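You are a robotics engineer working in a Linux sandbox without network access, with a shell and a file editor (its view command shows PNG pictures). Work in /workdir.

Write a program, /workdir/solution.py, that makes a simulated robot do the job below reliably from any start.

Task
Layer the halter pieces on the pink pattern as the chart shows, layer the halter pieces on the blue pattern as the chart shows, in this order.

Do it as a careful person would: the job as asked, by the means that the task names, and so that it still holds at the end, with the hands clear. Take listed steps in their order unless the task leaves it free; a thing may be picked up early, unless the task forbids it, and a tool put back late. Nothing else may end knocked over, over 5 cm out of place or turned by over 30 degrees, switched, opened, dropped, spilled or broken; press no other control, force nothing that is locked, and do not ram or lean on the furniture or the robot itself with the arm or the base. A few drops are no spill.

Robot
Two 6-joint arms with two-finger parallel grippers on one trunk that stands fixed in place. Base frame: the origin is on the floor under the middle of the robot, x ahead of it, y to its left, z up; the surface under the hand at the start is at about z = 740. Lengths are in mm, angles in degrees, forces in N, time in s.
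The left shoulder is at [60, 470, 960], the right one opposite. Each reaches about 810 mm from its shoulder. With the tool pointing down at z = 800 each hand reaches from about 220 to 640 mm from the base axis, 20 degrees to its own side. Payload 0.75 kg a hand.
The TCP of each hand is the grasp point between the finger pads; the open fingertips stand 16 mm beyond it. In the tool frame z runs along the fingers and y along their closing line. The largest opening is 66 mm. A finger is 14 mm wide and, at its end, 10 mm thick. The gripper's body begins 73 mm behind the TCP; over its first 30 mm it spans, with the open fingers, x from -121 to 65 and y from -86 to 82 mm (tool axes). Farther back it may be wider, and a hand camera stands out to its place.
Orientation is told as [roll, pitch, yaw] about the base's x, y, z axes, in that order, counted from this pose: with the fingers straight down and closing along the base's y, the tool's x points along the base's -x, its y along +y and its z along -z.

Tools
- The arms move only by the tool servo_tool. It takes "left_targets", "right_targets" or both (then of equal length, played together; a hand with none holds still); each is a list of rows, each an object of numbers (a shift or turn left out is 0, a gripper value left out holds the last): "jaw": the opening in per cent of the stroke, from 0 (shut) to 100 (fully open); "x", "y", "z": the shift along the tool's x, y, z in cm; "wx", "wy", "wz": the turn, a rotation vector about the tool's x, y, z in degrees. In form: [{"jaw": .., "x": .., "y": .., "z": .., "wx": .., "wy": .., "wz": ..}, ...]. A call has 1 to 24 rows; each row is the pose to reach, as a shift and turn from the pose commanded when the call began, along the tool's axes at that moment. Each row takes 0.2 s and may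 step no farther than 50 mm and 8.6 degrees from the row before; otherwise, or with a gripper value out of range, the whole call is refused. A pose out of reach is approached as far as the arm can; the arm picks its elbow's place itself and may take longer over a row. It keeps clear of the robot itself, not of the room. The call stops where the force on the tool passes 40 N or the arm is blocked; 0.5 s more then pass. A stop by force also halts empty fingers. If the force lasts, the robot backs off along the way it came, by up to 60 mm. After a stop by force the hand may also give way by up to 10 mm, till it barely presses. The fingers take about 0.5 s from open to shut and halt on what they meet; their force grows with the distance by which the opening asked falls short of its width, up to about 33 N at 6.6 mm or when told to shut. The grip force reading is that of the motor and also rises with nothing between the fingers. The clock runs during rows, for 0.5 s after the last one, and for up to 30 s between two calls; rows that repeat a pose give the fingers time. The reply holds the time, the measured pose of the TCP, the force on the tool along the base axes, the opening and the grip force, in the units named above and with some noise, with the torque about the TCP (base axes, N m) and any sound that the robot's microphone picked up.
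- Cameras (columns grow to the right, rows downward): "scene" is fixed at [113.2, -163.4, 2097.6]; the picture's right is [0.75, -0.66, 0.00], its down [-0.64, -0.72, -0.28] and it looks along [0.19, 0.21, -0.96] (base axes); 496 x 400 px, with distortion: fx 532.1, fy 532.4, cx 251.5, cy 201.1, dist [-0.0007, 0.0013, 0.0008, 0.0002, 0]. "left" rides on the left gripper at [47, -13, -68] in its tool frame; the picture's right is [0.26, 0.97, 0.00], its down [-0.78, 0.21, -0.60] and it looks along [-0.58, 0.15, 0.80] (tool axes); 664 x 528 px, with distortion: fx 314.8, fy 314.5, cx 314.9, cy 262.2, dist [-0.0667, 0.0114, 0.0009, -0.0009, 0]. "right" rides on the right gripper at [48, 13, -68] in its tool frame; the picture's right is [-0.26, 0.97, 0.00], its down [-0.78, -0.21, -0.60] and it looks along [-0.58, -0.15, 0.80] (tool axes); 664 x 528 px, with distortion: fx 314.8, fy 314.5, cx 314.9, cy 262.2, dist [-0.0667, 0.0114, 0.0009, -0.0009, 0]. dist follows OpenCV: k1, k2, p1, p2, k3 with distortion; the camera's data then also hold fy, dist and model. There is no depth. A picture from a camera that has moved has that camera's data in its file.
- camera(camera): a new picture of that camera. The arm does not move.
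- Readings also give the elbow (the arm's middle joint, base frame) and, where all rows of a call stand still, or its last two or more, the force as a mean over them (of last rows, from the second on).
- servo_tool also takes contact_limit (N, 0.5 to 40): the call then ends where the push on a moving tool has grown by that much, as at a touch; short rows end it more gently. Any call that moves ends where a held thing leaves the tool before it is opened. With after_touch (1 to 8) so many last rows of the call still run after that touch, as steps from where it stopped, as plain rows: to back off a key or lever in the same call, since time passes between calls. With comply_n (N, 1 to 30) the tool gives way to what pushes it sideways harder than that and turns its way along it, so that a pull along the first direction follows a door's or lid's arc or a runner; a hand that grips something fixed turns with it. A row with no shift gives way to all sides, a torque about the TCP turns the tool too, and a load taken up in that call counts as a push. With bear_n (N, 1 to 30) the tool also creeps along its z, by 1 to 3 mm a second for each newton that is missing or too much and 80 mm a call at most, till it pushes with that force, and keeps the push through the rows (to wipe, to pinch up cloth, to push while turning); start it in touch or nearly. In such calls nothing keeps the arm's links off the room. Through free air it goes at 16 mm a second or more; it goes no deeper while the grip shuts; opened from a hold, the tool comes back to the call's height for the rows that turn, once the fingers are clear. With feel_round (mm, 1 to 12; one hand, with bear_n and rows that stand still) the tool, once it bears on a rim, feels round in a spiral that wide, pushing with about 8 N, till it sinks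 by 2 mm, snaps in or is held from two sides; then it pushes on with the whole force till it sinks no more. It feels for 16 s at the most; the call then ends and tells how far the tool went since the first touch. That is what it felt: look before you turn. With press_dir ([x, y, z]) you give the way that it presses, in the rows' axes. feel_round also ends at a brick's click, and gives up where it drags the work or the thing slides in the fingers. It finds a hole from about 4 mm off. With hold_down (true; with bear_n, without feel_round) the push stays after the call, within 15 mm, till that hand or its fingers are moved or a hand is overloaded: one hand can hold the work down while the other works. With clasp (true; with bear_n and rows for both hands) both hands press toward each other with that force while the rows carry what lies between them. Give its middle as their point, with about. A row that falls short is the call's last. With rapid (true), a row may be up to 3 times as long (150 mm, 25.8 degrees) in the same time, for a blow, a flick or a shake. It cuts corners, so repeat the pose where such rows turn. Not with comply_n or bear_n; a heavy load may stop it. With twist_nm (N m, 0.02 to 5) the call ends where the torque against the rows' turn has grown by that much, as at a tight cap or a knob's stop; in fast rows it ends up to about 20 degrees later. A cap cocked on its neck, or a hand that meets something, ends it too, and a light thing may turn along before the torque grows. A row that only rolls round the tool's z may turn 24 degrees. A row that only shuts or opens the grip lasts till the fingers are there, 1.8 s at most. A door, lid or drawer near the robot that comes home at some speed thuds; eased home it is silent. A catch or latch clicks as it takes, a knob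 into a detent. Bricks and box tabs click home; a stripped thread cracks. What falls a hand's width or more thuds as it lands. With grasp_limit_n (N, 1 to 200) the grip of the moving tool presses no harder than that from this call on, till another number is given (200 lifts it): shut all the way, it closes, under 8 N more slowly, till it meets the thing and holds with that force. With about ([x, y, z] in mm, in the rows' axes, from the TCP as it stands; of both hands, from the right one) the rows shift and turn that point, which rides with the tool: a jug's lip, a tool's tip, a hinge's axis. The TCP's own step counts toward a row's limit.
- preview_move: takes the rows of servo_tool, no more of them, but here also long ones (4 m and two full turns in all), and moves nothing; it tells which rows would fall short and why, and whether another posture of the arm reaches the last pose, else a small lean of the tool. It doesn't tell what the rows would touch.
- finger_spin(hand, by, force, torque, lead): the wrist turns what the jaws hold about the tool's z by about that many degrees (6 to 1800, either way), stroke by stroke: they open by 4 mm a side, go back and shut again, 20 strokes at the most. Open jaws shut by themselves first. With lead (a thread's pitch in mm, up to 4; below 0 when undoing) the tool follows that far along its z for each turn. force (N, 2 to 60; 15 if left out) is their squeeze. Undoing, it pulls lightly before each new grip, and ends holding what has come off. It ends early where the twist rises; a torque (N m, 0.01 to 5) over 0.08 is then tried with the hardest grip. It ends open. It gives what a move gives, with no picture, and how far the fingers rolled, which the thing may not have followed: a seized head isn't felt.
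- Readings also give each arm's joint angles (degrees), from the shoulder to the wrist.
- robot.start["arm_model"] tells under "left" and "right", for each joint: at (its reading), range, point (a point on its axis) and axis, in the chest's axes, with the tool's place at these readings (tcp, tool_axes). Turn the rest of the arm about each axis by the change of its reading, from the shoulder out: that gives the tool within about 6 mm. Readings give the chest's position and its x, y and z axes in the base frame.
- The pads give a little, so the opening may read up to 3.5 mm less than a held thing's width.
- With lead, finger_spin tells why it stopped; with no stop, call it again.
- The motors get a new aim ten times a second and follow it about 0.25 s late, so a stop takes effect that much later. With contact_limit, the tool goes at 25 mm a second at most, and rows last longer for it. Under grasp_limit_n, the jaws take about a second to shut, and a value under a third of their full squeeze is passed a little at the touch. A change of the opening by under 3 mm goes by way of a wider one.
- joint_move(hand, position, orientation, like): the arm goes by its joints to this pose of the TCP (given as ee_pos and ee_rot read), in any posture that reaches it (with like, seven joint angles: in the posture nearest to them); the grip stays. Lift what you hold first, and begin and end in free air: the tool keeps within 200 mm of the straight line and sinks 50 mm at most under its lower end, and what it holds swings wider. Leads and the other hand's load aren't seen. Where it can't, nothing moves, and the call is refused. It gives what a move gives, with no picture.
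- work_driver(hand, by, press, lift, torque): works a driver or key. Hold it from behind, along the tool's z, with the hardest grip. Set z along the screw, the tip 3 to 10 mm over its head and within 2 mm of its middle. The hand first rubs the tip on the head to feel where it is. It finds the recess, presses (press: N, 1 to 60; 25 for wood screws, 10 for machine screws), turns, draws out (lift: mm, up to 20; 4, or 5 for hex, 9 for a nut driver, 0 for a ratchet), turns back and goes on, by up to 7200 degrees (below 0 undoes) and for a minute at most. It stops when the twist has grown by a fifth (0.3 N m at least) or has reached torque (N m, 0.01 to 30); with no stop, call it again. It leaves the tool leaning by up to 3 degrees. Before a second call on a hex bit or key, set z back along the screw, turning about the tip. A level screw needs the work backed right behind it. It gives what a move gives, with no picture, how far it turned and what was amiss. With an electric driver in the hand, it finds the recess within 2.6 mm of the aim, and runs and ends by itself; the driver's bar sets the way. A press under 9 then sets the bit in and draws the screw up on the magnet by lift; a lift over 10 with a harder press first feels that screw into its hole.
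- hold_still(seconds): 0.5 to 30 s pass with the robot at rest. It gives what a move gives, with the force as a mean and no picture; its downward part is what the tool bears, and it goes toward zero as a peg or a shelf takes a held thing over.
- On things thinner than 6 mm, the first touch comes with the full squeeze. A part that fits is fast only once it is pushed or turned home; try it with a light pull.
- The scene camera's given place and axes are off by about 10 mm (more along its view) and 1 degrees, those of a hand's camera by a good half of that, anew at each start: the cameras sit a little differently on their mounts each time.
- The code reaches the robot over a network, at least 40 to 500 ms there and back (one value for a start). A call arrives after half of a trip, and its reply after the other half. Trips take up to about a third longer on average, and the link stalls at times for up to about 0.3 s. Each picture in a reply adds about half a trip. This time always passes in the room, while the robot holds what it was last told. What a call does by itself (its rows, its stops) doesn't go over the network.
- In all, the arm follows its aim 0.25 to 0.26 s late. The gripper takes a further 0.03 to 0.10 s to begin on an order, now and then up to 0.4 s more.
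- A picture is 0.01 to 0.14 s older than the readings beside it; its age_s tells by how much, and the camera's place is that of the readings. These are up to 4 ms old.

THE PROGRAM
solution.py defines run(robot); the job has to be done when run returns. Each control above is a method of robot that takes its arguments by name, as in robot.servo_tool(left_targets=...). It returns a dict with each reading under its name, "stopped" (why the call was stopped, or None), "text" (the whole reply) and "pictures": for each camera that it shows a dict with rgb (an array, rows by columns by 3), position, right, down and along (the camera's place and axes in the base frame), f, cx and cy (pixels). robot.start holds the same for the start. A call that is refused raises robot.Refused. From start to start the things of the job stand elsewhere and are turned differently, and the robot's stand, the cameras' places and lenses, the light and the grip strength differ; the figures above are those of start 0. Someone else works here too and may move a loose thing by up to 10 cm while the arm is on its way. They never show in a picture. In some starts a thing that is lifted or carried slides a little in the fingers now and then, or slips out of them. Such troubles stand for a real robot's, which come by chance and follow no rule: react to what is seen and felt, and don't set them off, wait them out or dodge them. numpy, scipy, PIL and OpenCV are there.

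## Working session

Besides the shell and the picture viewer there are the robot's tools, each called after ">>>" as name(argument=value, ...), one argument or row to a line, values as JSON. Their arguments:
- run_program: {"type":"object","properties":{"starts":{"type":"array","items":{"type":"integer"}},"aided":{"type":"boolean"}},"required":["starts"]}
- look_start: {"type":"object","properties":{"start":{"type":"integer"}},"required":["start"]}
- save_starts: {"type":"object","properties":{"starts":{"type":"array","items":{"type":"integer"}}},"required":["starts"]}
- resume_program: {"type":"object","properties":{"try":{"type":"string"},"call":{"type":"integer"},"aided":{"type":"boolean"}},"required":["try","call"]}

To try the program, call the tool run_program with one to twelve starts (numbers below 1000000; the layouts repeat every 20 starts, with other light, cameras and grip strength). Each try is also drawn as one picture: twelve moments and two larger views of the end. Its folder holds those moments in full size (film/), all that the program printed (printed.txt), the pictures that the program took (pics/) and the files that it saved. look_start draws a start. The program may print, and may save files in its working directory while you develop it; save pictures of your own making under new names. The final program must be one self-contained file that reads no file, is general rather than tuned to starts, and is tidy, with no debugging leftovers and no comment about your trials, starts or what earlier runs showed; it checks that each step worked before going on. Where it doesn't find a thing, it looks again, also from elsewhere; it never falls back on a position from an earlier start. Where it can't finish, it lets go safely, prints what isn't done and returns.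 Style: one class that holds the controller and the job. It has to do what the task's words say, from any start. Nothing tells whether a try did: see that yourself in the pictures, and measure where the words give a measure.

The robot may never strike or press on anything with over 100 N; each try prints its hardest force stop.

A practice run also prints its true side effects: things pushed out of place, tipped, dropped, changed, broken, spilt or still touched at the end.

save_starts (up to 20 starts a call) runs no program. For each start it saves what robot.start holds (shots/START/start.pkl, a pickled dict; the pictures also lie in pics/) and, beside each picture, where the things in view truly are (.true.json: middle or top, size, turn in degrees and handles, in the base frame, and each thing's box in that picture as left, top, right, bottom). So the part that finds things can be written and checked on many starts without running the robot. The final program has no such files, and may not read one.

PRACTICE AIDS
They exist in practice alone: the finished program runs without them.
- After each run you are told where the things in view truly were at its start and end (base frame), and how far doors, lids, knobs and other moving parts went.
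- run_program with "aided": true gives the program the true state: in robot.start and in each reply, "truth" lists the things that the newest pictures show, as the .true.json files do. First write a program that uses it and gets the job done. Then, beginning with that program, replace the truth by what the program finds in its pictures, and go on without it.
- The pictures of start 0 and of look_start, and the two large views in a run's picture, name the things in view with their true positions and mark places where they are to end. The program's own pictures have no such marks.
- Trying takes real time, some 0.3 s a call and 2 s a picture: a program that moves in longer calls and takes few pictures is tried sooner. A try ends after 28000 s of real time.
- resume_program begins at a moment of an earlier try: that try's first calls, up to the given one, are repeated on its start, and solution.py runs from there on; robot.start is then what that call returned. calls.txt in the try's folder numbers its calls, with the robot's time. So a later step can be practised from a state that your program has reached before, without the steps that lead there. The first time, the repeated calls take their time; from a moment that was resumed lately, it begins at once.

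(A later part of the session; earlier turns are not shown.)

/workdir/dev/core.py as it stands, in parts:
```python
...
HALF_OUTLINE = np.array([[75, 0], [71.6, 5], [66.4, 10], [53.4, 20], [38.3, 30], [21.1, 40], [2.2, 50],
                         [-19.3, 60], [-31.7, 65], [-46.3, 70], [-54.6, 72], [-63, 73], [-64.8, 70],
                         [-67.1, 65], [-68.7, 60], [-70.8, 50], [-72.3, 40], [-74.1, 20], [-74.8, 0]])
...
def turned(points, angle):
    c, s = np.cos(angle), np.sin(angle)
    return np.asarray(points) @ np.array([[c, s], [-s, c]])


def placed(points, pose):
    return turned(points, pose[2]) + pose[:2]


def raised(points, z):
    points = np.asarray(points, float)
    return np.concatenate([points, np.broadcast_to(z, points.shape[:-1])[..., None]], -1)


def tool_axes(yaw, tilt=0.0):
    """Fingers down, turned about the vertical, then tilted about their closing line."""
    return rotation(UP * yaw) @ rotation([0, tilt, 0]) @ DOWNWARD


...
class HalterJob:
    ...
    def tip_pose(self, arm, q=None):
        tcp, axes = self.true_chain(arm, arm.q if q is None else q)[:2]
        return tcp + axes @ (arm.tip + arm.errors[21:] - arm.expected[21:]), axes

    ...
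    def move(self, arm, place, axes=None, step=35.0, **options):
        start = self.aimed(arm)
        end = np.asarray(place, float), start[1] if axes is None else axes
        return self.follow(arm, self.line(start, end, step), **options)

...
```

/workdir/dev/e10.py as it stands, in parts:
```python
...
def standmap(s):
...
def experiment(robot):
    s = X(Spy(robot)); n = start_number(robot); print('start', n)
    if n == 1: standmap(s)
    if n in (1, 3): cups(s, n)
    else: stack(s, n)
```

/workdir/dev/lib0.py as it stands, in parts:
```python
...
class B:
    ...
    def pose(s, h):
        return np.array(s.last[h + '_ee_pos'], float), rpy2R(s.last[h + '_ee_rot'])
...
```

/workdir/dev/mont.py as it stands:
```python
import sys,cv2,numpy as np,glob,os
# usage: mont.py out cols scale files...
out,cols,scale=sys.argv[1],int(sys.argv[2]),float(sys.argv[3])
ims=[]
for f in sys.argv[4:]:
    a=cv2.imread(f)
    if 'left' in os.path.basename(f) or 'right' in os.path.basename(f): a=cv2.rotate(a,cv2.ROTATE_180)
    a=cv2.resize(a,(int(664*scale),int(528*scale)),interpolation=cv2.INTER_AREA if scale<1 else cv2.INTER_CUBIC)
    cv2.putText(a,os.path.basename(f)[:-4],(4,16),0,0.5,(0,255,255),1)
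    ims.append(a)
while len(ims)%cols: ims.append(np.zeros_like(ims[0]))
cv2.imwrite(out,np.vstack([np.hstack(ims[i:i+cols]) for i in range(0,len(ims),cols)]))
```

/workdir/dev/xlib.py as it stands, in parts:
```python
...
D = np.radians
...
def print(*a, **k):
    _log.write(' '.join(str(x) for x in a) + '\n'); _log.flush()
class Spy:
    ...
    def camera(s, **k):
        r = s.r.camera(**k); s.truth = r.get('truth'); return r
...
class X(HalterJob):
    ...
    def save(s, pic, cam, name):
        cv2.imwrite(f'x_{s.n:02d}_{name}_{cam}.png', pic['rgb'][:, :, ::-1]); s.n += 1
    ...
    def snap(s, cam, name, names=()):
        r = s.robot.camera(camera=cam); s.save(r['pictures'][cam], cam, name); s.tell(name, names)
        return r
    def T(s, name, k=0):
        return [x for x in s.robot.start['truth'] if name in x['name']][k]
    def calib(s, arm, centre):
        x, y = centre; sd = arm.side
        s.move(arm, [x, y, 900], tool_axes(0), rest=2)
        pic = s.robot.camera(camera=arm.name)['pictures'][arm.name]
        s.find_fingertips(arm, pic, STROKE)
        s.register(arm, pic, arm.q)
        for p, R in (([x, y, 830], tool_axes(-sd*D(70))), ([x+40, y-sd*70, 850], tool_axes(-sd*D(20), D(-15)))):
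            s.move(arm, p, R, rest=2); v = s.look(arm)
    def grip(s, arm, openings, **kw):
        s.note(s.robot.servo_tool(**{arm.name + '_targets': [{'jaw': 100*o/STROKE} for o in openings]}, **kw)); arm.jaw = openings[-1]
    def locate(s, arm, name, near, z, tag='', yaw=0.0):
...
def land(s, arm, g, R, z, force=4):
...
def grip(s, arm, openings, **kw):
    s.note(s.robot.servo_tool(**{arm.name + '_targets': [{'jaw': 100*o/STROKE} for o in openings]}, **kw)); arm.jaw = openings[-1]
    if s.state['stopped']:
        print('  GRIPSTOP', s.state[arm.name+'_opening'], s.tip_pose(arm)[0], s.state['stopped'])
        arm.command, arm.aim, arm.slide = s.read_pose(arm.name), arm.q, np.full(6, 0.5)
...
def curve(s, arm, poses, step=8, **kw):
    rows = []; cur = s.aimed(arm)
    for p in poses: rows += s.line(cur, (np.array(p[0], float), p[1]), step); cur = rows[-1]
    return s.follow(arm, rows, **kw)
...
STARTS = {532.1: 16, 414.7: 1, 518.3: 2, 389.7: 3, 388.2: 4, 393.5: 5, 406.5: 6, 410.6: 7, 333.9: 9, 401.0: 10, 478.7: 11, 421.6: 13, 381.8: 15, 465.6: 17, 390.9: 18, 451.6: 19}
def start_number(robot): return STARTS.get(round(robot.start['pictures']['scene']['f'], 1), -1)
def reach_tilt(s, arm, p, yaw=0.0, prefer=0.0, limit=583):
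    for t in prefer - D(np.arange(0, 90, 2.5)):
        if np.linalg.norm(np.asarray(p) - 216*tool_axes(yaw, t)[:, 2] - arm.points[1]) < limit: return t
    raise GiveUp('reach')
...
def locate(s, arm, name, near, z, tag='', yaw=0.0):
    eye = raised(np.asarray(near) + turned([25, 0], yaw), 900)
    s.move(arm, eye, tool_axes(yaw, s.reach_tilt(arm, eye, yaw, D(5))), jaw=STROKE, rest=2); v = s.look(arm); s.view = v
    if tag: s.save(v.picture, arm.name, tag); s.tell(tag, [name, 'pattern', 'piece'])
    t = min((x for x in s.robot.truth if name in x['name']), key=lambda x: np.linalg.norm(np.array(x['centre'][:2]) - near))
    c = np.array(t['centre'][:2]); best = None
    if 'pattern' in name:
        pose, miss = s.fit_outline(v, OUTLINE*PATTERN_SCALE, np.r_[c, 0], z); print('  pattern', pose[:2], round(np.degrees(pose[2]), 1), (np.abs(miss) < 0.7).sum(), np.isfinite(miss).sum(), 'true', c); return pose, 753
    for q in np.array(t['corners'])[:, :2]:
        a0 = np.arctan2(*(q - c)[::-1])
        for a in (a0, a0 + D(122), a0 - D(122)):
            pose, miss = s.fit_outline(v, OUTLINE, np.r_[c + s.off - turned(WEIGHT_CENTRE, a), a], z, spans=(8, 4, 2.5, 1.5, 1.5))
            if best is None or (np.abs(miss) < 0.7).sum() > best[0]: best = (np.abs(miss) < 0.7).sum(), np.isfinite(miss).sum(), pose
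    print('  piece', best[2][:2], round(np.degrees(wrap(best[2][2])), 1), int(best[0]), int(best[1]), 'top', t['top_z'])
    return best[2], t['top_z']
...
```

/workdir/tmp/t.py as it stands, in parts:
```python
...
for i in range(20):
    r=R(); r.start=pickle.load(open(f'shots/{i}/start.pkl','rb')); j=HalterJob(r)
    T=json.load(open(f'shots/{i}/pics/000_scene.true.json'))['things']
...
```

```bash
cd /workdir && cat runs/013_start1/log.txt | cut -c1-260; tail -8 runs/013_start3/log.txt;  tail -8 runs/013_start4/log.txt
```

```text
start 1
left hand would fall short: row 10, 11, 12, 13, 14, 15, 16, 17, 18, 19, 20, 21, 22, 23, 24 (row 10: the arm would meet the robot's body; short by 7.0 mm and 0.0 degrees; no clear posture reaches the last pose from here)
y 0 yaw 0 tilt 0 ['196+7', '184+5', '<112', '<112', '<112']
y 0 yaw 0 tilt 15 ['178+8', '178+5', '<112', '<112', '<112']
y 0 yaw 0 tilt 30 ['172+6', '178+4', '160+9', '<112', '<112']
y 0 yaw 0 tilt 40 ['172+4', '178+3', '166+5', '<112', '<112']
y 0 yaw 0 tilt -15 ['252+7', '196+4', '<156', '<156', '<156']
y 0 yaw 0 tilt -30 ['276+6', '204+10', '172+8', '<156', '<156']
y 150 yaw 0 tilt 0 ['196+7', '184+7', '178+4', '<112', '<112']
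y 150 yaw 0 tilt 15 ['178+8', '178+5', '166+8', '<112', '<112']
y 150 yaw 0 tilt 30 ['172+4', '178+5', '166+8', '<112', '<112']
y 150 yaw 0 tilt 40 ['166+7', '178+4', '166+8', '<112', '<112']
y 150 yaw 0 tilt -15 ['260+3', '196+5', '172+11', '<156', '<156']
y 150 yaw 0 tilt -30 ['276+6', '220+9', '172+11', '<156', '<156']
y 150 yaw -30 tilt 0 ['220+9', '212+5', '156+8', '<156', '<156']
y 150 yaw 30 tilt 0 ['220+9', '212+5', '196+5', '<156', '<156']
y 150 yaw -90 tilt 0 ['228+7', '228+5', '204+5', '<156', '<156']
y 150 yaw 90 tilt 0 ['228+7', '228+5', '204+5', '<156', '<156']
y 300 yaw 0 tilt 0 ['196+8', '184+6', '178+6', '<112', '<112']
y 300 yaw 0 tilt 15 ['178+8', '178+6', '178+4', '<112', '<112']
y 300 yaw 0 tilt 30 ['166+8', '178+5', '172+8', '<112', '<112']
y 300 yaw 0 tilt 40 ['166+5', '178+4', '172+6', '<112', '<112']
y 300 yaw 0 tilt -15 ['260+5', '196+6', '180+4', '<156', '<156']
y 300 yaw 0 tilt -30 ['276+6', '220+11', '180+5', '<156', '<156']
y 366 yaw 0 tilt 0 ['196+7', '184+7', '178+6', '154+8', '124+4']
y 366 yaw 0 tilt 15 ['178+8', '178+5', '178+6', '154+7', '118+7']
y 366 yaw 0 tilt 30 ['166+8', '178+4', '178+4', '154+6', '118+6']
y 366 yaw 0 tilt 40 ['166+5', '178+4', '172+8', '154+5', '118+7']
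y 366 yaw 0 tilt -15 ['260+5', '212+9', '196+4', '164+4', '<156']
y 366 yaw 0 tilt -30 ['276+6', '244+7', '220+10', '196+6', '164+5']
y 366 yaw -30 tilt 0 ['220+8', '212+5', '196+7', '<156', '<156']
y 366 yaw 30 tilt 0 ['220+8', '212+5', '196+8', '164+12', '<156']
y 366 yaw -90 tilt 0 ['236+5', '228+6', '212+8', '<156', '<156']
y 366 yaw 90 tilt 0 ['244+4', '228+6', '212+8', '<156', '<156']
y 466 yaw 0 tilt 0 ['226+7', '220+6', '184+7', '172+5', '148+8']
y 466 yaw 0 tilt 15 ['196+9', '184+8', '178+5', '172+4', '148+6']
y 466 yaw 0 tilt 30 ['166+8', '178+4', '178+4', '172+4', '148+4']
y 466 yaw 0 tilt 40 ['166+3', '178+4', '178+4', '166+9', '142+8']
y 466 yaw 0 tilt -15 ['292+7s posture', '244+11', '228+5', '196+6', '<156']
y 466 yaw 0 tilt -30 ['340+22shoulder)', '340+34s posture', '260+8', '228+4', '188+4']
st recent call last):
  File "solution.py", line 549, in run
    try: experiment(robot)
         ~~~~~~~~~~^^^^^^^
  File "solution.py", line 675, in experiment
    if n in (1, 3): cups(s, n)
                    ~~~~^^^^^^
  File "solution.py", line 638, in cups
    pp, _ = s.locate(arm, pat, P, 753); off = pp[:2] - P
            ~~~~~~~~^^^^^^^^^^^^^^^^^^
  File "solution.py", line 601, in locate
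    for q in np.array(t['corners'])[:, :2]:
                      ~^^^^^^^^^^^
KeyError: 'corners'

  File "solution.py", line 638, in cups
    pp, _ = s.locate(arm, pat, P, 753); off = pp[:2] - P
            ~~~~~~~~^^^^^^^^^^^^^^^^^^
  File "solution.py", line 601, in locate
    for q in np.array(t['corners'])[:, :2]:
                      ~^^^^^^^^^^^
KeyError: 'corners'

  File "solution.py", line 649, in stack
    pp, _ = s.locate(arm, pat, P, 753); s.off = pp[:2] - P; b = pp[:2] - [75, 0]; var = (n + ks[0]) % 2
            ~~~~~~~~^^^^^^^^^^^^^^^^^^
  File "solution.py", line 601, in locate
    for q in np.array(t['corners'])[:, :2]:
                      ~^^^^^^^^^^^
KeyError: 'corners'
```

```bash
cd /workdir && python3 - <<'E'
import pickle,re
d={}
for i in range(20):
    p=pickle.load(open(f'shots/{i}/start.pkl','rb'))['pictures']['scene']; d[round(p['f']+1000*round(p['cx'],1),1)]=i
print(len(d))
s=open('dev/xlib.py').read()
s=re.sub(r'STARTS = \{.*\}',f'STARTS = {d}',s)
s=s.replace("STARTS.get(round(robot.start['pictures']['scene']['f'], 1), -1)","STARTS.get(round(robot.start['pictures']['scene']['f'] + 1000*round(robot.start['pictures']['scene']['cx'], 1), 1), -1)")
s=s.replace("if 'pattern' in name:","if 'pattern' in t['name']:")
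open('dev/xlib.py','w').write(s)
s=open('dev/e10.py').read().replace("    if n == 1: standmap(s)\n","")
open('dev/e10.py','w').write(s)
E
cat dev/core.py dev/xlib.py dev/e10.py > solution.py; python3 -c "import ast;ast.parse(open('solution.py').read())"
```

```text
16
```

>>> run_program(
  starts=[1,3,4,5],
  aided=true,
)

```text
start 1: the program ran to its end; ended at 101 s after 67 calls; force stops 0; side effects: none; picture: runs/014_start1/film.png
truly, at the start (base frame, mm): gold piece middle [330.0, 316.0, 750.0]; gold piece middle [505.0, -30.0, 750.0]; mesh piece middle [471.0, 143.0, 750.0]; mesh piece middle [294.0, -376.0, 750.0]; lining piece middle [295.0, -30.0, 750.0]; lining piece middle [470.0, -203.0, 750.0]; triangle cup middle [476.0, 316.0, 763.0]; triangle cup middle [476.0, -376.0, 763.0]; pink pattern middle [312.0, 143.0, 751.0], turned -90.0 degrees; blue pattern middle [312.0, -203.0, 751.0], turned -90.0 degrees; green work board middle [400.0, -30.0, 744.0], turned -90.0 degrees; black thumb nut middle [715.0, -230.0, 1175.0], turned -90.0 degrees; black thumb nut middle [715.0, -290.0, 1175.0], turned -90.0 degrees; chart middle [754.0, -207.0, 873.0], turned -85.0 degrees; winder bed middle [760.0, -30.0, 1200.0], turned -90.0 degrees
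truly, at the end (base frame, mm): gold piece middle [330.0, 316.0, 750.0]; gold piece middle [505.0, -30.0, 750.0]; mesh piece middle [471.0, 143.0, 750.0]; mesh piece middle [294.0, -376.0, 750.0]; lining piece middle [295.0, -30.0, 750.0]; lining piece middle [471.0, -203.0, 750.0]; triangle cup middle [475.0, 314.0, 763.0]; triangle cup middle [474.0, -374.0, 763.0]; pink pattern middle [312.0, 143.0, 751.0], turned -90.0 degrees; blue pattern middle [312.0, -203.0, 751.0], turned -90.0 degrees; green work board middle [400.0, -30.0, 744.0], turned -90.0 degrees

start 3: the program ran to its end; ended at 100 s after 66 calls; force stops 0; side effects: none; picture: runs/014_start3/film.png
truly, at the start (base frame, mm): gold piece middle [330.0, 316.0, 750.0]; gold piece middle [505.0, -30.0, 750.0]; mesh piece middle [471.0, 143.0, 750.0]; mesh piece middle [294.0, -376.0, 750.0]; lining piece middle [295.0, -30.0, 750.0]; lining piece middle [470.0, -203.0, 750.0]; triangle cup middle [476.0, 316.0, 763.0]; triangle cup middle [476.0, -376.0, 763.0]; pink pattern middle [312.0, 143.0, 751.0], turned -90.0 degrees; blue pattern middle [312.0, -203.0, 751.0], turned -90.0 degrees; green work board middle [400.0, -30.0, 744.0], turned -90.0 degrees; black thumb nut middle [715.0, -230.0, 1175.0], turned -90.0 degrees; black thumb nut middle [715.0, -290.0, 1175.0], turned -90.0 degrees
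truly, at the end (base frame, mm): gold piece middle [330.0, 316.0, 750.0]; gold piece middle [505.0, -30.0, 750.0]; mesh piece middle [471.0, 143.0, 750.0]; mesh piece middle [294.0, -376.0, 750.0]; lining piece middle [295.0, -30.0, 750.0]; lining piece middle [471.0, -203.0, 750.0]; triangle cup middle [477.0, 316.0, 763.0]; triangle cup middle [474.0, -377.0, 763.0]; pink pattern middle [312.0, 143.0, 751.0], turned -90.0 degrees; blue pattern middle [312.0, -203.0, 751.0], turned -90.0 degrees; green work board middle [400.0, -30.0, 744.0], turned -90.0 degrees; chart middle [716.0, -222.0, 873.0], turned -88.0 degrees

start 4: the program ran to its end; ended at 291 s after 204 calls; force stops 4, the hardest at 40 N; side effects: none; picture: runs/014_start4/film.png
truly, at the start (base frame, mm): gold piece middle [330.0, 316.0, 750.0]; gold piece middle [505.0, -30.0, 750.0]; mesh piece middle [471.0, 143.0, 750.0]; mesh piece middle [294.0, -376.0, 750.0]; lining piece middle [295.0, -30.0, 750.0]; lining piece middle [470.0, -203.0, 750.0]; triangle cup middle [476.0, 316.0, 763.0]; triangle cup middle [476.0, -376.0, 763.0]; pink pattern middle [312.0, 143.0, 751.0], turned -90.0 degrees; blue pattern middle [312.0, -203.0, 751.0], turned -90.0 degrees; green work board middle [400.0, -30.0, 744.0], turned -90.0 degrees; black thumb nut middle [715.0, -230.0, 1175.0], turned -90.0 degrees
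truly, at the end (base frame, mm): gold piece middle [308.0, 145.0, 754.0]; gold piece middle [304.0, -202.0, 754.0]; mesh piece middle [299.0, 144.0, 755.0]; mesh piece middle [298.0, -200.0, 755.0]; lining piece middle [300.0, 138.0, 757.0]; lining piece middle [297.0, -212.0, 759.0]; triangle cup middle [476.0, 316.0, 763.0]; triangle cup middle [476.0, -376.0, 763.0]; pink pattern middle [312.0, 143.0, 751.0], turned -90.0 degrees; blue pattern middle [312.0, -203.0, 751.0], turned -90.0 degrees; green work board middle [400.0, -30.0, 744.0], turned -90.0 degrees

start 5: the program ran to its end; ended at 258 s after 201 calls; force stops 4, the hardest at 40 N; side effects: none; picture: runs/014_start5/film.png
truly, at the start (base frame, mm): gold piece middle [329.0, 316.0, 750.0]; gold piece middle [505.0, -30.0, 750.0]; mesh piece middle [471.0, 143.0, 750.0]; mesh piece middle [295.0, -376.0, 750.0]; lining piece middle [295.0, -30.0, 750.0]; lining piece middle [471.0, -203.0, 750.0]; triangle cup middle [476.0, 316.0, 763.0]; triangle cup middle [476.0, -376.0, 763.0]; pink pattern middle [312.0, 143.0, 751.0], turned -90.0 degrees; blue pattern middle [312.0, -203.0, 751.0], turned -90.0 degrees; green work board middle [400.0, -30.0, 744.0], turned -90.0 degrees; black thumb nut middle [715.0, -230.0, 1175.0], turned -90.0 degrees
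truly, at the end (base frame, mm): gold piece middle [324.0, 128.0, 764.0]; gold piece middle [322.0, -214.0, 763.0]; mesh piece middle [295.0, 150.0, 761.0]; mesh piece middle [313.0, -152.0, 757.0]; lining piece middle [300.0, 145.0, 765.0]; lining piece middle [296.0, -192.0, 764.0]; triangle cup middle [476.0, 316.0, 763.0]; triangle cup middle [476.0, -376.0, 763.0]; pink pattern middle [312.0, 143.0, 751.0], turned -90.0 degrees; blue pattern middle [312.0, -203.0, 751.0], turned -90.0 degrees; green work board middle [400.0, -30.0, 744.0], turned -90.0 degrees
```

```bash
cd /workdir && grep -v "^  [g0-9]" runs/014_start4/log.txt | cut -c1-150 | grep -v "land\|GRIPSTOP" | head -75; grep "RESULT\|var\|start" runs/014_start5/log.txt runs/014_start4/log.txt -h; python3 dev/mont.py tmp/a.png 4 0.46 runs/014_start4/x_{00,02,03,04,05,06,07,09,10,11,12,13,14,16,17,18,19,20}*.png runs/014_start4/x_41* runs/014_start5/x_20*
```

```text
start 4
  pattern [311.8 139.3] -0.1 83 83 true [312. 143.]
  piece [312.1 312.7] 180.0 99 99 top 750.0
gold tilt 0.0 var 0
PINCH st 6 [-5.1 -0.5] slow False 1.9 (1.4, 24.1) 1.4 
   T goldhang gold [242, 142, 835] [[237 69 792] [249 214 789] [249 214 789] [237 69 792]] 903.0
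  hang     t=41 l tip [207.5 140.3 893.9] miss [ 0.7  1.  -4.3] Fz -1.6 open 1.4 23.9 
   T g0 gold [234, 143, 799] [[224 72 754] [238 216 757] [235 216 764] [222 72 762]] 866.0
   T g1 gold [234, 144, 785] [[221 72 750] [237 216 753] [223 215 759] [211 76 761]] 847.0
   T g2 gold [267, 142, 774] [[277 84 769] [288 198 764] [243 215 754] [233 72 752]] 828.0
   T g3 gold [287, 143, 766] [[316 99 777] [317 186 778] [251 216 754] [249 70 754]] 809.0
   T g4 gold [302, 144, 762] [[262 72 754] [343 108 775] [332 187 772] [262 217 754]] 795.0
   T golddone gold [308, 145, 754] [[289 78 754] [399 145 754] [262 217 754] [259 78 754]] 757.0
   T golddone lini [471, -203, 750] [[451 -270 750] [563 -203 750] [425 -130 750] [421 -270 750]] 750.0
  piece [325. 141.] 0.2 115 120 top 757.0
RESULT gold [13.2  1.7] 0.2 757.0
  piece [488.3 139.2] -0.0 107 107 top 750.0
mesh tilt -5.0 var 0
PINCH st 6 [-5.5 -0.3] slow False 2.1 (1.7, 23.9) 1.7 
   T meshhang mesh [214, 144, 835] [[213 74 790] [227 215 792] [227 215 792] [213 74 790]] 898.0
  hang     t=82 l tip [244.  138.  882.5] miss [ 2.2 -1.2  3.3] Fz 7.2 open 1.7 24.5 
   T m0 mesh [219, 146, 807] [[215 77 768] [235 217 765] [235 217 765] [215 77 760]] 870.0
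   T m0 lini [471, -203, 750] [[451 -270 750] [563 -203 750] [425 -131 750] [421 -270 750]] 750.0
   T m1 mesh [247, 144, 785] [[234 79 753] [301 146 830] [235 212 753] [208 132 746]] 840.0
   T m2 mesh [265, 145, 773] [[231 79 752] [343 143 803] [238 213 754] [224 201 751]] 813.0
   T m3 mesh [285, 145, 763] [[238 74 754] [370 142 777] [245 219 754] [229 122 753]] 787.0
   T m4 gold [308, 145, 754] [[289 78 754] [399 145 753] [262 217 754] [259 78 754]] 756.0
   T m4 mesh [299, 145, 759] [[252 74 755] [387 143 764] [264 218 755] [250 205 755]] 774.0
   T meshdone mesh [299, 144, 756] [[386 136 759] [386 144 759] [257 219 755] [250 74 755]] 762.0
  piece [316.3 139.8] -2.5 95 109 top 762.0
RESULT mesh [4.5 0.5] -2.5 762.0
  piece [311.5 -34.2] -0.1 85 85 top 750.0
lining tilt -10.0 var 0
PINCH st 6 [-6.6 -0.3] slow False 2.0 (1.5, 23.9) 1.5 
   T lininghang lini [219, 136, 837] [[231 72 792] [247 185 793] [239 181 837] [201 109 785]] 902.0
  hang     t=124 l tip [243.6 137.8 887.7] miss [ 1.8 -1.5  8.7] Fz 5.8 open 1.5 23.5 
   T l0 lini [219, 141, 802] [[236 83 771] [230 203 754] [228 203 771] [196 127 751]] 867.0
   T l1 lini [240, 141, 787] [[230 75 757] [303 145 832] [222 209 761] [198 140 749]] 840.0
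   T l2 lini [267, 137, 771] [[251 76 759] [345 141 802] [229 207 751] [217 87 755]] 810.0
   T l3 mesh [299, 144, 756] [[386 136 759] [386 144 759] [257 219 755] [250 74 754]] 762.0
   T l3 lini [285, 138, 762] [[245 63 754] [370 143 778] [243 208 756] [229 173 752]] 786.0
   T l4 gold [308, 145, 754] [[289 78 754] [400 145 753] [262 217 754] [259 78 754]] 756.0
   T l4 mesh [299, 144, 755] [[267 75 755] [391 140 756] [257 219 755] [247 80 755]] 757.0
   T l4 lini [300, 138, 759] [[258 64 754] [388 142 765] [259 209 757] [244 185 756]] 773.0
   T liningdone mesh [299, 144, 755] [[386 135 757] [387 145 757] [257 219 755] [250 74 755]] 759.0
   T liningdone lini [300, 138, 757] [[284 71 756] [391 142 763] [251 209 756] [254 70 756]] 763.0
  piece [317.5 135.7] 2.2 78 117 top 763.0
RESULT lining [ 5.7 -3.5] 2.2 763.0
  pattern [ 312.  -207.6] -0.0 82 82 true [ 312. -203.]
  piece [488.4 -33.6] -179.9 45 45 top 750.0
gold tilt 0.0 var 1
PINCH st 6 [-8.3 -0.4] slow False 2.0 (1.5, 24.0) 1.5 
   T goldhang gold [241, -198, 837] [[237 -267 788] [247 -123 797] [247 -123 797] [237 -267 788]] 912.0
  hang     t=187 r tip [ 208.6 -206.2  904.7] miss [1.6 1.3 4.4] Fz -1.7 open 1.5 23.8 
   T g0 gold [248, -202, 798] [[252 -274 755] [257 -274 760] [260 -130 761] [255 -129 755]] 871.0
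   T g1 gold [259, -203, 781] [[251 -274 754] [277 -269 758] [279 -136 762] [255 -129 754]] 846.0
   T g2 gold [278, -203, 769] [[251 -274 754] [301 -260 758] [302 -147 761] [255 -129 754]] 826.0
   T g3 gold [290, -203, 763] [[251 -274 754] [321 -248 769] [323 -159 768] [255 -129 754]] 804.0
   T g4 gold [298, -202, 761] [[258 -274 754] [340 -239 770] [328 -160 771] [258 -129 754]] 793.0
   T golddone gold [304, -202, 754] [[285 -269 754] [395 -202 754] [258 -129 754] [255 -268 754]] 758.0
  piece [ 321.  -206.1] -0.1 111 120 top 758.0
RESULT gold [9.  1.4] -0.1 758.0
  piece [ 311.8 -381. ] -0.1 104 104 top 750.0
mesh tilt 0.0 var 1
PINCH st 6 [-5.9  1.4] slow False 2.1 (1.7, 23.5) 1.7 
   T meshhang mesh [219, -196, 829] [[195 -255 788] [269 -160 788] [268 -159 781] [191 -230 776]] 895.0
  hang     t=229 r tip [ 246.4 -206.7  883.7] miss [4.4 0.9 5. ] Fz 6.2 open 1.7 24.1 
   T m0 mesh [225, -194, 800] [[210 -255 755] [266 -143 767] [222 -162 758] [209 -255 748]] 864.0
   T m1 mesh [252, -195, 793] [[223 -258 750] [306 -204 841] [259 -131 764] [215 -185 751]] 851.0
   T m2 mesh [276, -198, 779] [[237 -265 754] [349 -205 811] [258 -129 762] [227 -180 754]] 822.0
   T m3 mesh [288, -199, 767] [[249 -267 755] [372 -205 780] [262 -130 764] [234 -243 754]] 790.0
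   T m4 mesh [297, -200, 758] [[255 -269 755] [384 -204 762] [257 -124 754] [240 -233 755]] 773.0
   T meshdone mesh [297, -200, 756] [[247 -269 755] [386 -208 763] [273 -128 757] [250 -138 755]] 767.0
  piece [ 315.2 -205.8] -4.5 89 120 top 767.0
RESULT mesh [3.2 1.8] -4.5 767.0
start 5
gold tilt 0.0 var 1
RESULT gold [2.5 1.4] 120.9 793.0
mesh tilt -5.0 var 1
RESULT mesh [-25.4  26.1] 108.1 783.0
lining tilt -7.499999999999999 var 1
RESULT lining [5.4 0.7] -2.2 789.0
gold tilt 0.0 var 0
RESULT gold [2.9 7.9] 90.1 793.0
mesh tilt 0.0 var 0
RESULT mesh [-26.8  34.5] -154.9 793.0
lining tilt 0.0 var 0
RESULT lining [-26.6  -5.5] -121.1 787.0
start 4
gold tilt 0.0 var 0
RESULT gold [13.2  1.7] 0.2 757.0
mesh tilt -5.0 var 0
RESULT mesh [4.5 0.5] -2.5 762.0
lining tilt -10.0 var 0
RESULT lining [ 5.7 -3.5] 2.2 763.0
gold tilt 0.0 var 1
RESULT gold [9.  1.4] -0.1 758.0
mesh tilt 0.0 var 1
RESULT mesh [3.2 1.8] -4.5 767.0
lining tilt 0.0 var 1
RESULT lining [ 3.  -7.5] 6.6 767.0
```

View /workdir/tmp/a.png

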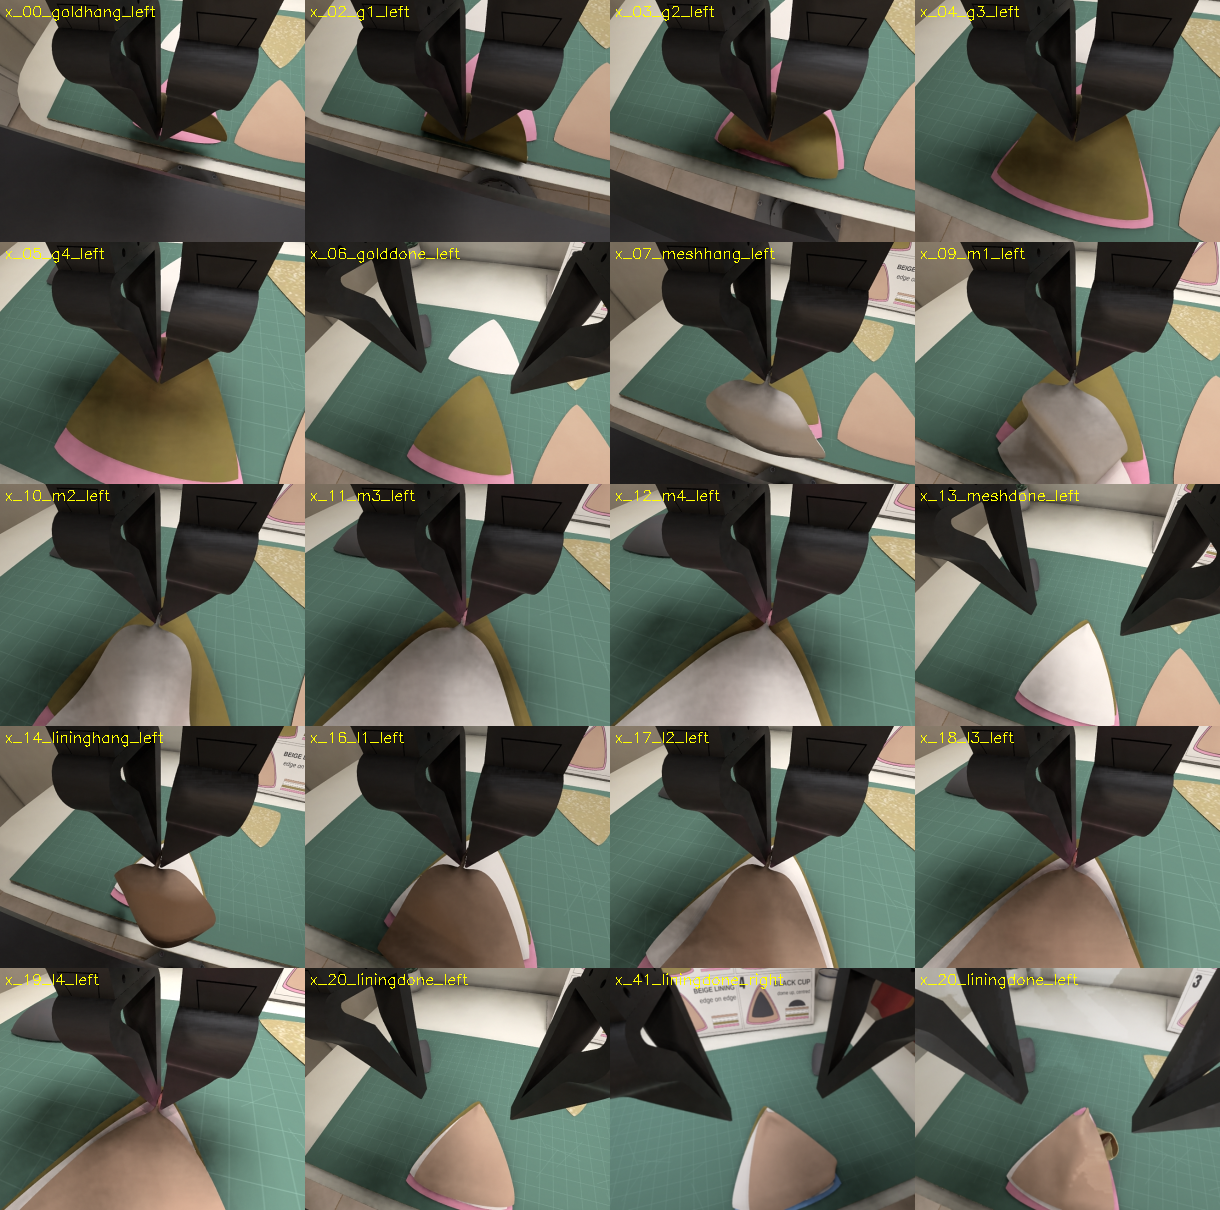

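```bash
cd /workdir && grep -v "^  [g0-9]" runs/014_start5/log.txt | cut -c1-150 | grep "gold\|PINCH" | grep -v " m[0-9]\| l[0-9]\|mesh\|lining" | head -30; cat runs/014_start1/log.txt runs/014_start3/log.txt | grep -v "pattern\|land " | cut -c1-130; python3 dev/mont.py tmp/a.png 4 0.46 runs/014_start5/x_{00,02,03,04,05,06,21,24}*.png runs/014_start1/x_{00,01,02,03,05,06,09,10}*.png runs/014_start3/x_{02,03,09,10}*
```

```text
gold tilt 0.0 var 1
PINCH st 6 [-4.4 -0.7] slow False 1.6 (1.6, 21.3) 1.6 
   T goldhang gold [236, 140, 818] [[224 107 775] [270 129 767] [256 160 767] [195 160 775]] 901.0
   T g0 gold [245, 129, 790] [[255 83 762] [283 117 762] [235 160 755] [209 150 751]] 865.0
   T g1 gold [255, 125, 781] [[272 82 764] [294 121 761] [218 159 755] [215 118 756]] 846.0
   T g2 gold [279, 114, 777] [[288 74 753] [311 106 779] [279 150 765] [226 128 754]] 827.0
   T g3 gold [304, 117, 773] [[293 74 763] [335 103 762] [315 157 785] [240 120 755]] 812.0
   T g4 gold [320, 126, 769] [[317 82 785] [350 104 785] [346 161 769] [254 141 765]] 795.0
   T golddone gold [321, 128, 766] [[303 87 788] [353 120 769] [369 162 758] [255 143 765]] 793.0
RESULT gold [2.5 1.4] 120.9 793.0
PINCH st 6 [-4.2 -1.2] slow False 1.7 (1.5, 20.8) 1.1 
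PINCH st 6 [-4.6 -0.3] slow False 1.7 (1.6, 21.3) 1.6 
gold tilt 0.0 var 0
PINCH st 6 [-7.7  0.1] slow False 6.3 (2.4, 5.0) 2.4 
   T goldhang gold [240, -193, 838] [[221 -219 817] [273 -206 789] [271 -174 792] [209 -169 800]] 915.0
   T g0 gold [244, -196, 800] [[235 -244 771] [277 -217 761] [227 -137 762] [217 -152 788]] 873.0
   T g1 gold [254, -211, 784] [[247 -256 766] [286 -234 773] [241 -165 754] [218 -196 760]] 849.0
   T g2 gold [272, -216, 776] [[252 -258 766] [295 -247 765] [282 -177 787] [235 -183 754]] 828.0
   T g3 gold [292, -213, 774] [[244 -230 776] [331 -224 788] [323 -181 790] [242 -182 754]] 811.0
   T g4 gold [315, -217, 769] [[265 -247 793] [357 -226 771] [348 -179 760] [261 -193 758]] 797.0
   T golddone gold [316, -214, 765] [[261 -252 785] [372 -192 756] [352 -165 757] [263 -192 755]] 793.0
RESULT gold [2.9 7.9] 90.1 793.0
PINCH st 6 [-4.7  2.2] slow False 1.6 (1.4, 20.7) 1.4 
PINCH st 6 [-6.5  2.2] slow False 1.7 (1.5, 21.3) 1.5 
start 1
  shut     t=36 l tip [530.8 317.3 749.2] miss [1.5 3.8 3.5] Fz 11.5 open 4.5 11.3 
   T cupshut tria [481, 317, 765] [[454 266 751] [538 319 753] [454 365 751] [442 345 753]] 781.0
   T cupshut tria [476, -376, 763] [[457 -425 751] [540 -376 751] [443 -325 751] [441 -422 751]] 777.0
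  up       t=40 l tip [529.5 312.8 858.4] miss [ 0.1 -0.7 -0.6] Fz -7.5 open 4.3 11.1 
   T cupup tria [479, 313, 874] [[452 262 861] [538 315 863] [452 359 860] [441 349 863]] 890.0
   T cuplow tria [479, 313, 804] [[451 263 790] [537 315 793] [446 361 791] [441 349 793]] 820.0
   T cupdown tria [479, 313, 770] [[451 263 756] [537 315 758] [452 360 756] [441 349 759]] 786.0
   T cupdone tria [475, 314, 763] [[458 266 751] [539 316 751] [442 364 751] [442 268 751]] 777.0
  shut     t=85 r tip [ 519.5 -380.6  749.5] miss [ 2.3 -1.4  3. ] Fz 8.8 open 4.4 11.4 
   T cupshut tria [482, -377, 768] [[452 -425 753] [542 -378 758] [455 -329 753] [444 -406 759]] 787.0
  up       t=90 r tip [ 515.5 -381.2  860.8] miss [-1.8 -2.   1.2] Fz -6.9 open 4.4 11.5 
   T cupup tria [478, -378, 879] [[447 -423 865] [538 -378 868] [448 -334 862] [438 -350 873]] 898.0
   T cuplow tria [479, -375, 809] [[448 -421 794] [539 -375 798] [449 -331 792] [439 -347 802]] 828.0
   T cupdown tria [479, -376, 772] [[449 -421 758] [540 -376 761] [449 -331 755] [440 -347 766]] 791.0
   T cupdone tria [474, -374, 763] [[455 -421 751] [539 -376 752] [444 -322 751] [438 -418 751]] 777.0
start 3
  shut     t=32 l tip [525.4 312.3 749.6] miss [1.4 1.7 1.5] Fz 10.0 open 4.6 10.6 
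   T cupshut tria [483, 317, 767] [[458 271 753] [542 316 755] [456 367 754] [446 281 757]] 786.0
   T cupshut tria [476, -376, 763] [[457 -425 751] [540 -376 751] [443 -325 751] [441 -422 751]] 777.0
  up       t=37 l tip [522.8 313.1 858.8] miss [-1.2  2.6 -0.6] Fz -8.4 open 4.6 10.3 
   T cupup tria [480, 318, 877] [[448 273 862] [540 317 864] [452 365 861] [442 348 870]] 895.0
   T cuplow tria [483, 317, 808] [[450 272 794] [543 315 796] [455 364 793] [445 347 802]] 827.0
   T cupdown tria [482, 317, 772] [[449 272 757] [542 315 760] [454 364 757] [444 348 766]] 791.0
   T cupdone tria [477, 316, 763] [[444 265 751] [541 315 752] [459 364 751] [443 362 751]] 777.0
  shut     t=83 r tip [ 512.1 -382.4  748.9] miss [ 2.  -0.2  1.8] Fz 10.8 open 5.6 7.8 
   T cupshut tria [483, -377, 770] [[453 -421 755] [546 -377 760] [455 -332 754] [444 -348 765]] 792.0
  up       t=88 r tip [ 506.  -383.6  855.3] miss [-4.1 -1.5 -3.7] Fz -8.8 open 4.8 12.6 
   T cupup tria [476, -378, 877] [[445 -418 860] [539 -378 866] [536 -375 864] [436 -351 874]] 899.0
   T cuplow tria [479, -377, 810] [[448 -417 794] [542 -377 800] [539 -374 798] [439 -350 807]] 832.0
   T cupdown tria [480, -376, 775] [[539 -379 762] [543 -376 764] [449 -337 757] [440 -404 772]] 797.0
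   T cupdone tria [474, -377, 763] [[456 -425 751] [539 -377 752] [442 -326 751] [440 -422 751]] 777.0
```

View /workdir/tmp/a.png

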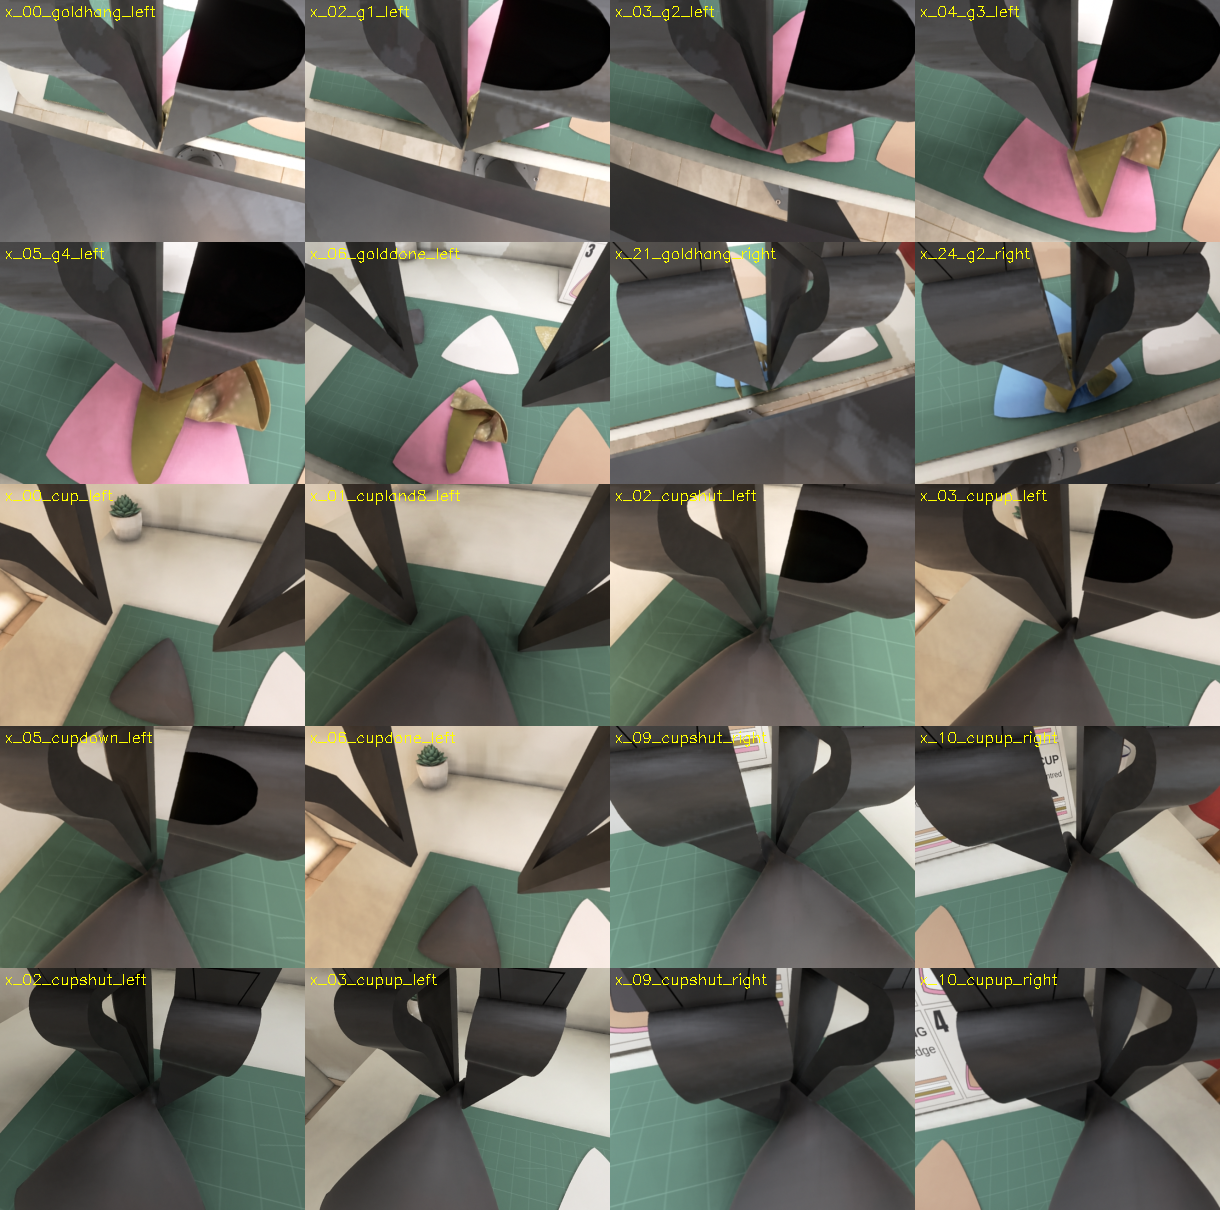

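```bash
cd /workdir && cat >> dev/xlib.py <<'E'
def shape(s, arm, name, tag):
    r = s.robot.camera(camera=arm.name); s.save(r['pictures'][arm.name], arm.name, tag); p = s.tip_pose(arm)[0]
    ts = [x for x in s.robot.truth if name in x['name'] and x['centre'][2] > 765]
    if not ts: return 'unseen'
    t = min(ts, key=lambda x: np.linalg.norm(np.array(x['centre']) - p)); c = np.array(t['corners'])
    low = c[c[:, 2] < p[2] - 50] if (c[:, 2] < p[2] - 50).any() else c
    return f"w{np.linalg.norm(low[:, None] - low, axis=2).max():.0f}/c{t['centre'][0]-p[0]:+.0f},{t['centre'][2]-p[2]:.0f}/b{low[:, 0].mean()-p[0]:+.0f},{low[:, 2].min()-p[2]:.0f}"
X.shape = shape
def straddle(s, arm, pose, st, R, z=749, slow=False):
    g = placed([75 - st, 0], pose); w = min(66, 2*np.interp(st+6, 75-HALF_OUTLINE[:11, 0], HALF_OUTLINE[:11, 1]) + 14); h = arm.name
    s.move(arm, raised(g, z+40), R, jaw=w, rest=0); z = s.land(arm, g, R, z); n = 0
    for k in range(5):
        s.grip(arm, [0], grasp_limit_n=7 if slow and k == 0 else 200); n += bool(s.state['stopped'])
        if k and s.state[h+'_grasp_force'] > 14: break
    o1 = s.state[h+'_opening'], s.state[h+'_grasp_force']
    s.at = turned(s.tip_pose(arm)[0][:2] - placed([75, 0], pose), -pose[2]); s.stops = n
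    stop = s.move(arm, raised(g, z+18), step=6, rest=1); o2 = s.state[h+'_opening']
    print('PINCH st', st, s.at, 'stops', n, o1, o2, 'STOP' if stop else '')
    return (o2 > 0.5 and not stop), g, z
X.straddle = straddle
E
cat > dev/e11.py <<'E'
def experiment(robot):
    s = X(Spy(robot)); rng = np.random.default_rng(int(robot.start['pictures']['left']['rgb'].sum()))
    for arm, pat, ks in ((s.arms['left'], 'pink', (0, 0)), (s.arms['right'], 'blue', (1, 1, 0, 1))):
        h = arm.name; P = np.array(s.T(pat)['centre'][:2]); s.calib(arm, P + [60, 60*arm.side])
        for name, k in zip(('gold', 'mesh', 'lining', 'lining'), ks):
            near = np.array(s.T(name, k)['centre'][:2]); pose, tz = s.locate(arm, name, near, 751); u = turned([1, 0], pose[2])
            if tz > 752: continue
            sg = -np.sign(u[0]); st = rng.choice([3, 6]); cock = rng.choice([0, 20]); lift = rng.choice(list('ABC'))
            t0 = s.reach_tilt(arm, raised(placed([70, 0], pose), 750), 0, D(cock*sg)); R = tool_axes(0, t0); d0 = np.degrees(t0)
            ok, g, z = s.straddle(arm, pose, st, R)
            if not ok: print('R', name, st, 'cock', cock, 'FAILED'); s.grip(arm, [50]); s.move(arm, raised(g, 850)); continue
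            def way(pts): return [(raised(p, z + dz), tool_axes(0, s.reach_tilt(arm, raised(p, z + dz), 0, D(t)))) for p, dz, t in pts]
            pts = dict(A=((30, 45), (100, 105), (110, 150)), B=((25, 45), (70, 100), (80, 150)), C=((45, 50), (110, 85), (125, 150)))[lift]
            if name == 'gold' and k == 1: pts = [(min(a, 90), b) for a, b in pts]
            s.curve(arm, way([(g - u*a, b, d0*(i == 0)) for i, (a, b) in enumerate(pts)]), step=12, rest=3); out = [s.shape(arm, name, f'{name}0')]
            c = np.array([330, near[1]*0.6 + 0.4*arm.side*250])
            s.curve(arm, way([(c, 170, 0)]), step=25, rest=3); out.append(s.shape(arm, name, f'{name}1'))
            for t in (15, 30):
                s.curve(arm, way([(c, 170, d0 + sg*t if abs(d0 + sg*t) < 42 else d0)]), rest=3); out.append(s.shape(arm, name, f'{name}t{t}'))
            print('R', name[:4], f'st{st} at{s.at[0]:.0f},{s.at[1]:.0f} cock{d0*sg:.0f} {lift} stops{s.stops}', *out)
            b = g - u*144
            if name == 'gold' and k == 1: b = b + u*40
            s.curve(arm, way([(b + u*10, 150, 0)]), step=25, rest=0)
            s.curve(arm, way([(b + u*a, dz, d0*(a > 90)) for a, dz in ((10, 125), (15, 100), (60, 75), (104, 46), (130, 20), (144, 5))]), rest=1)
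            s.grip(arm, [40]); s.curve(arm, way([(b + u*144, 50, d0)]), step=15, rest=0)
        s.move(arm, [330, 400*arm.side, 930], tool_axes(0))
E
cat dev/core.py dev/xlib.py dev/e11.py > solution.py; python3 -c "import ast;ast.parse(open('solution.py').read())"
```

```text
(no output)
```

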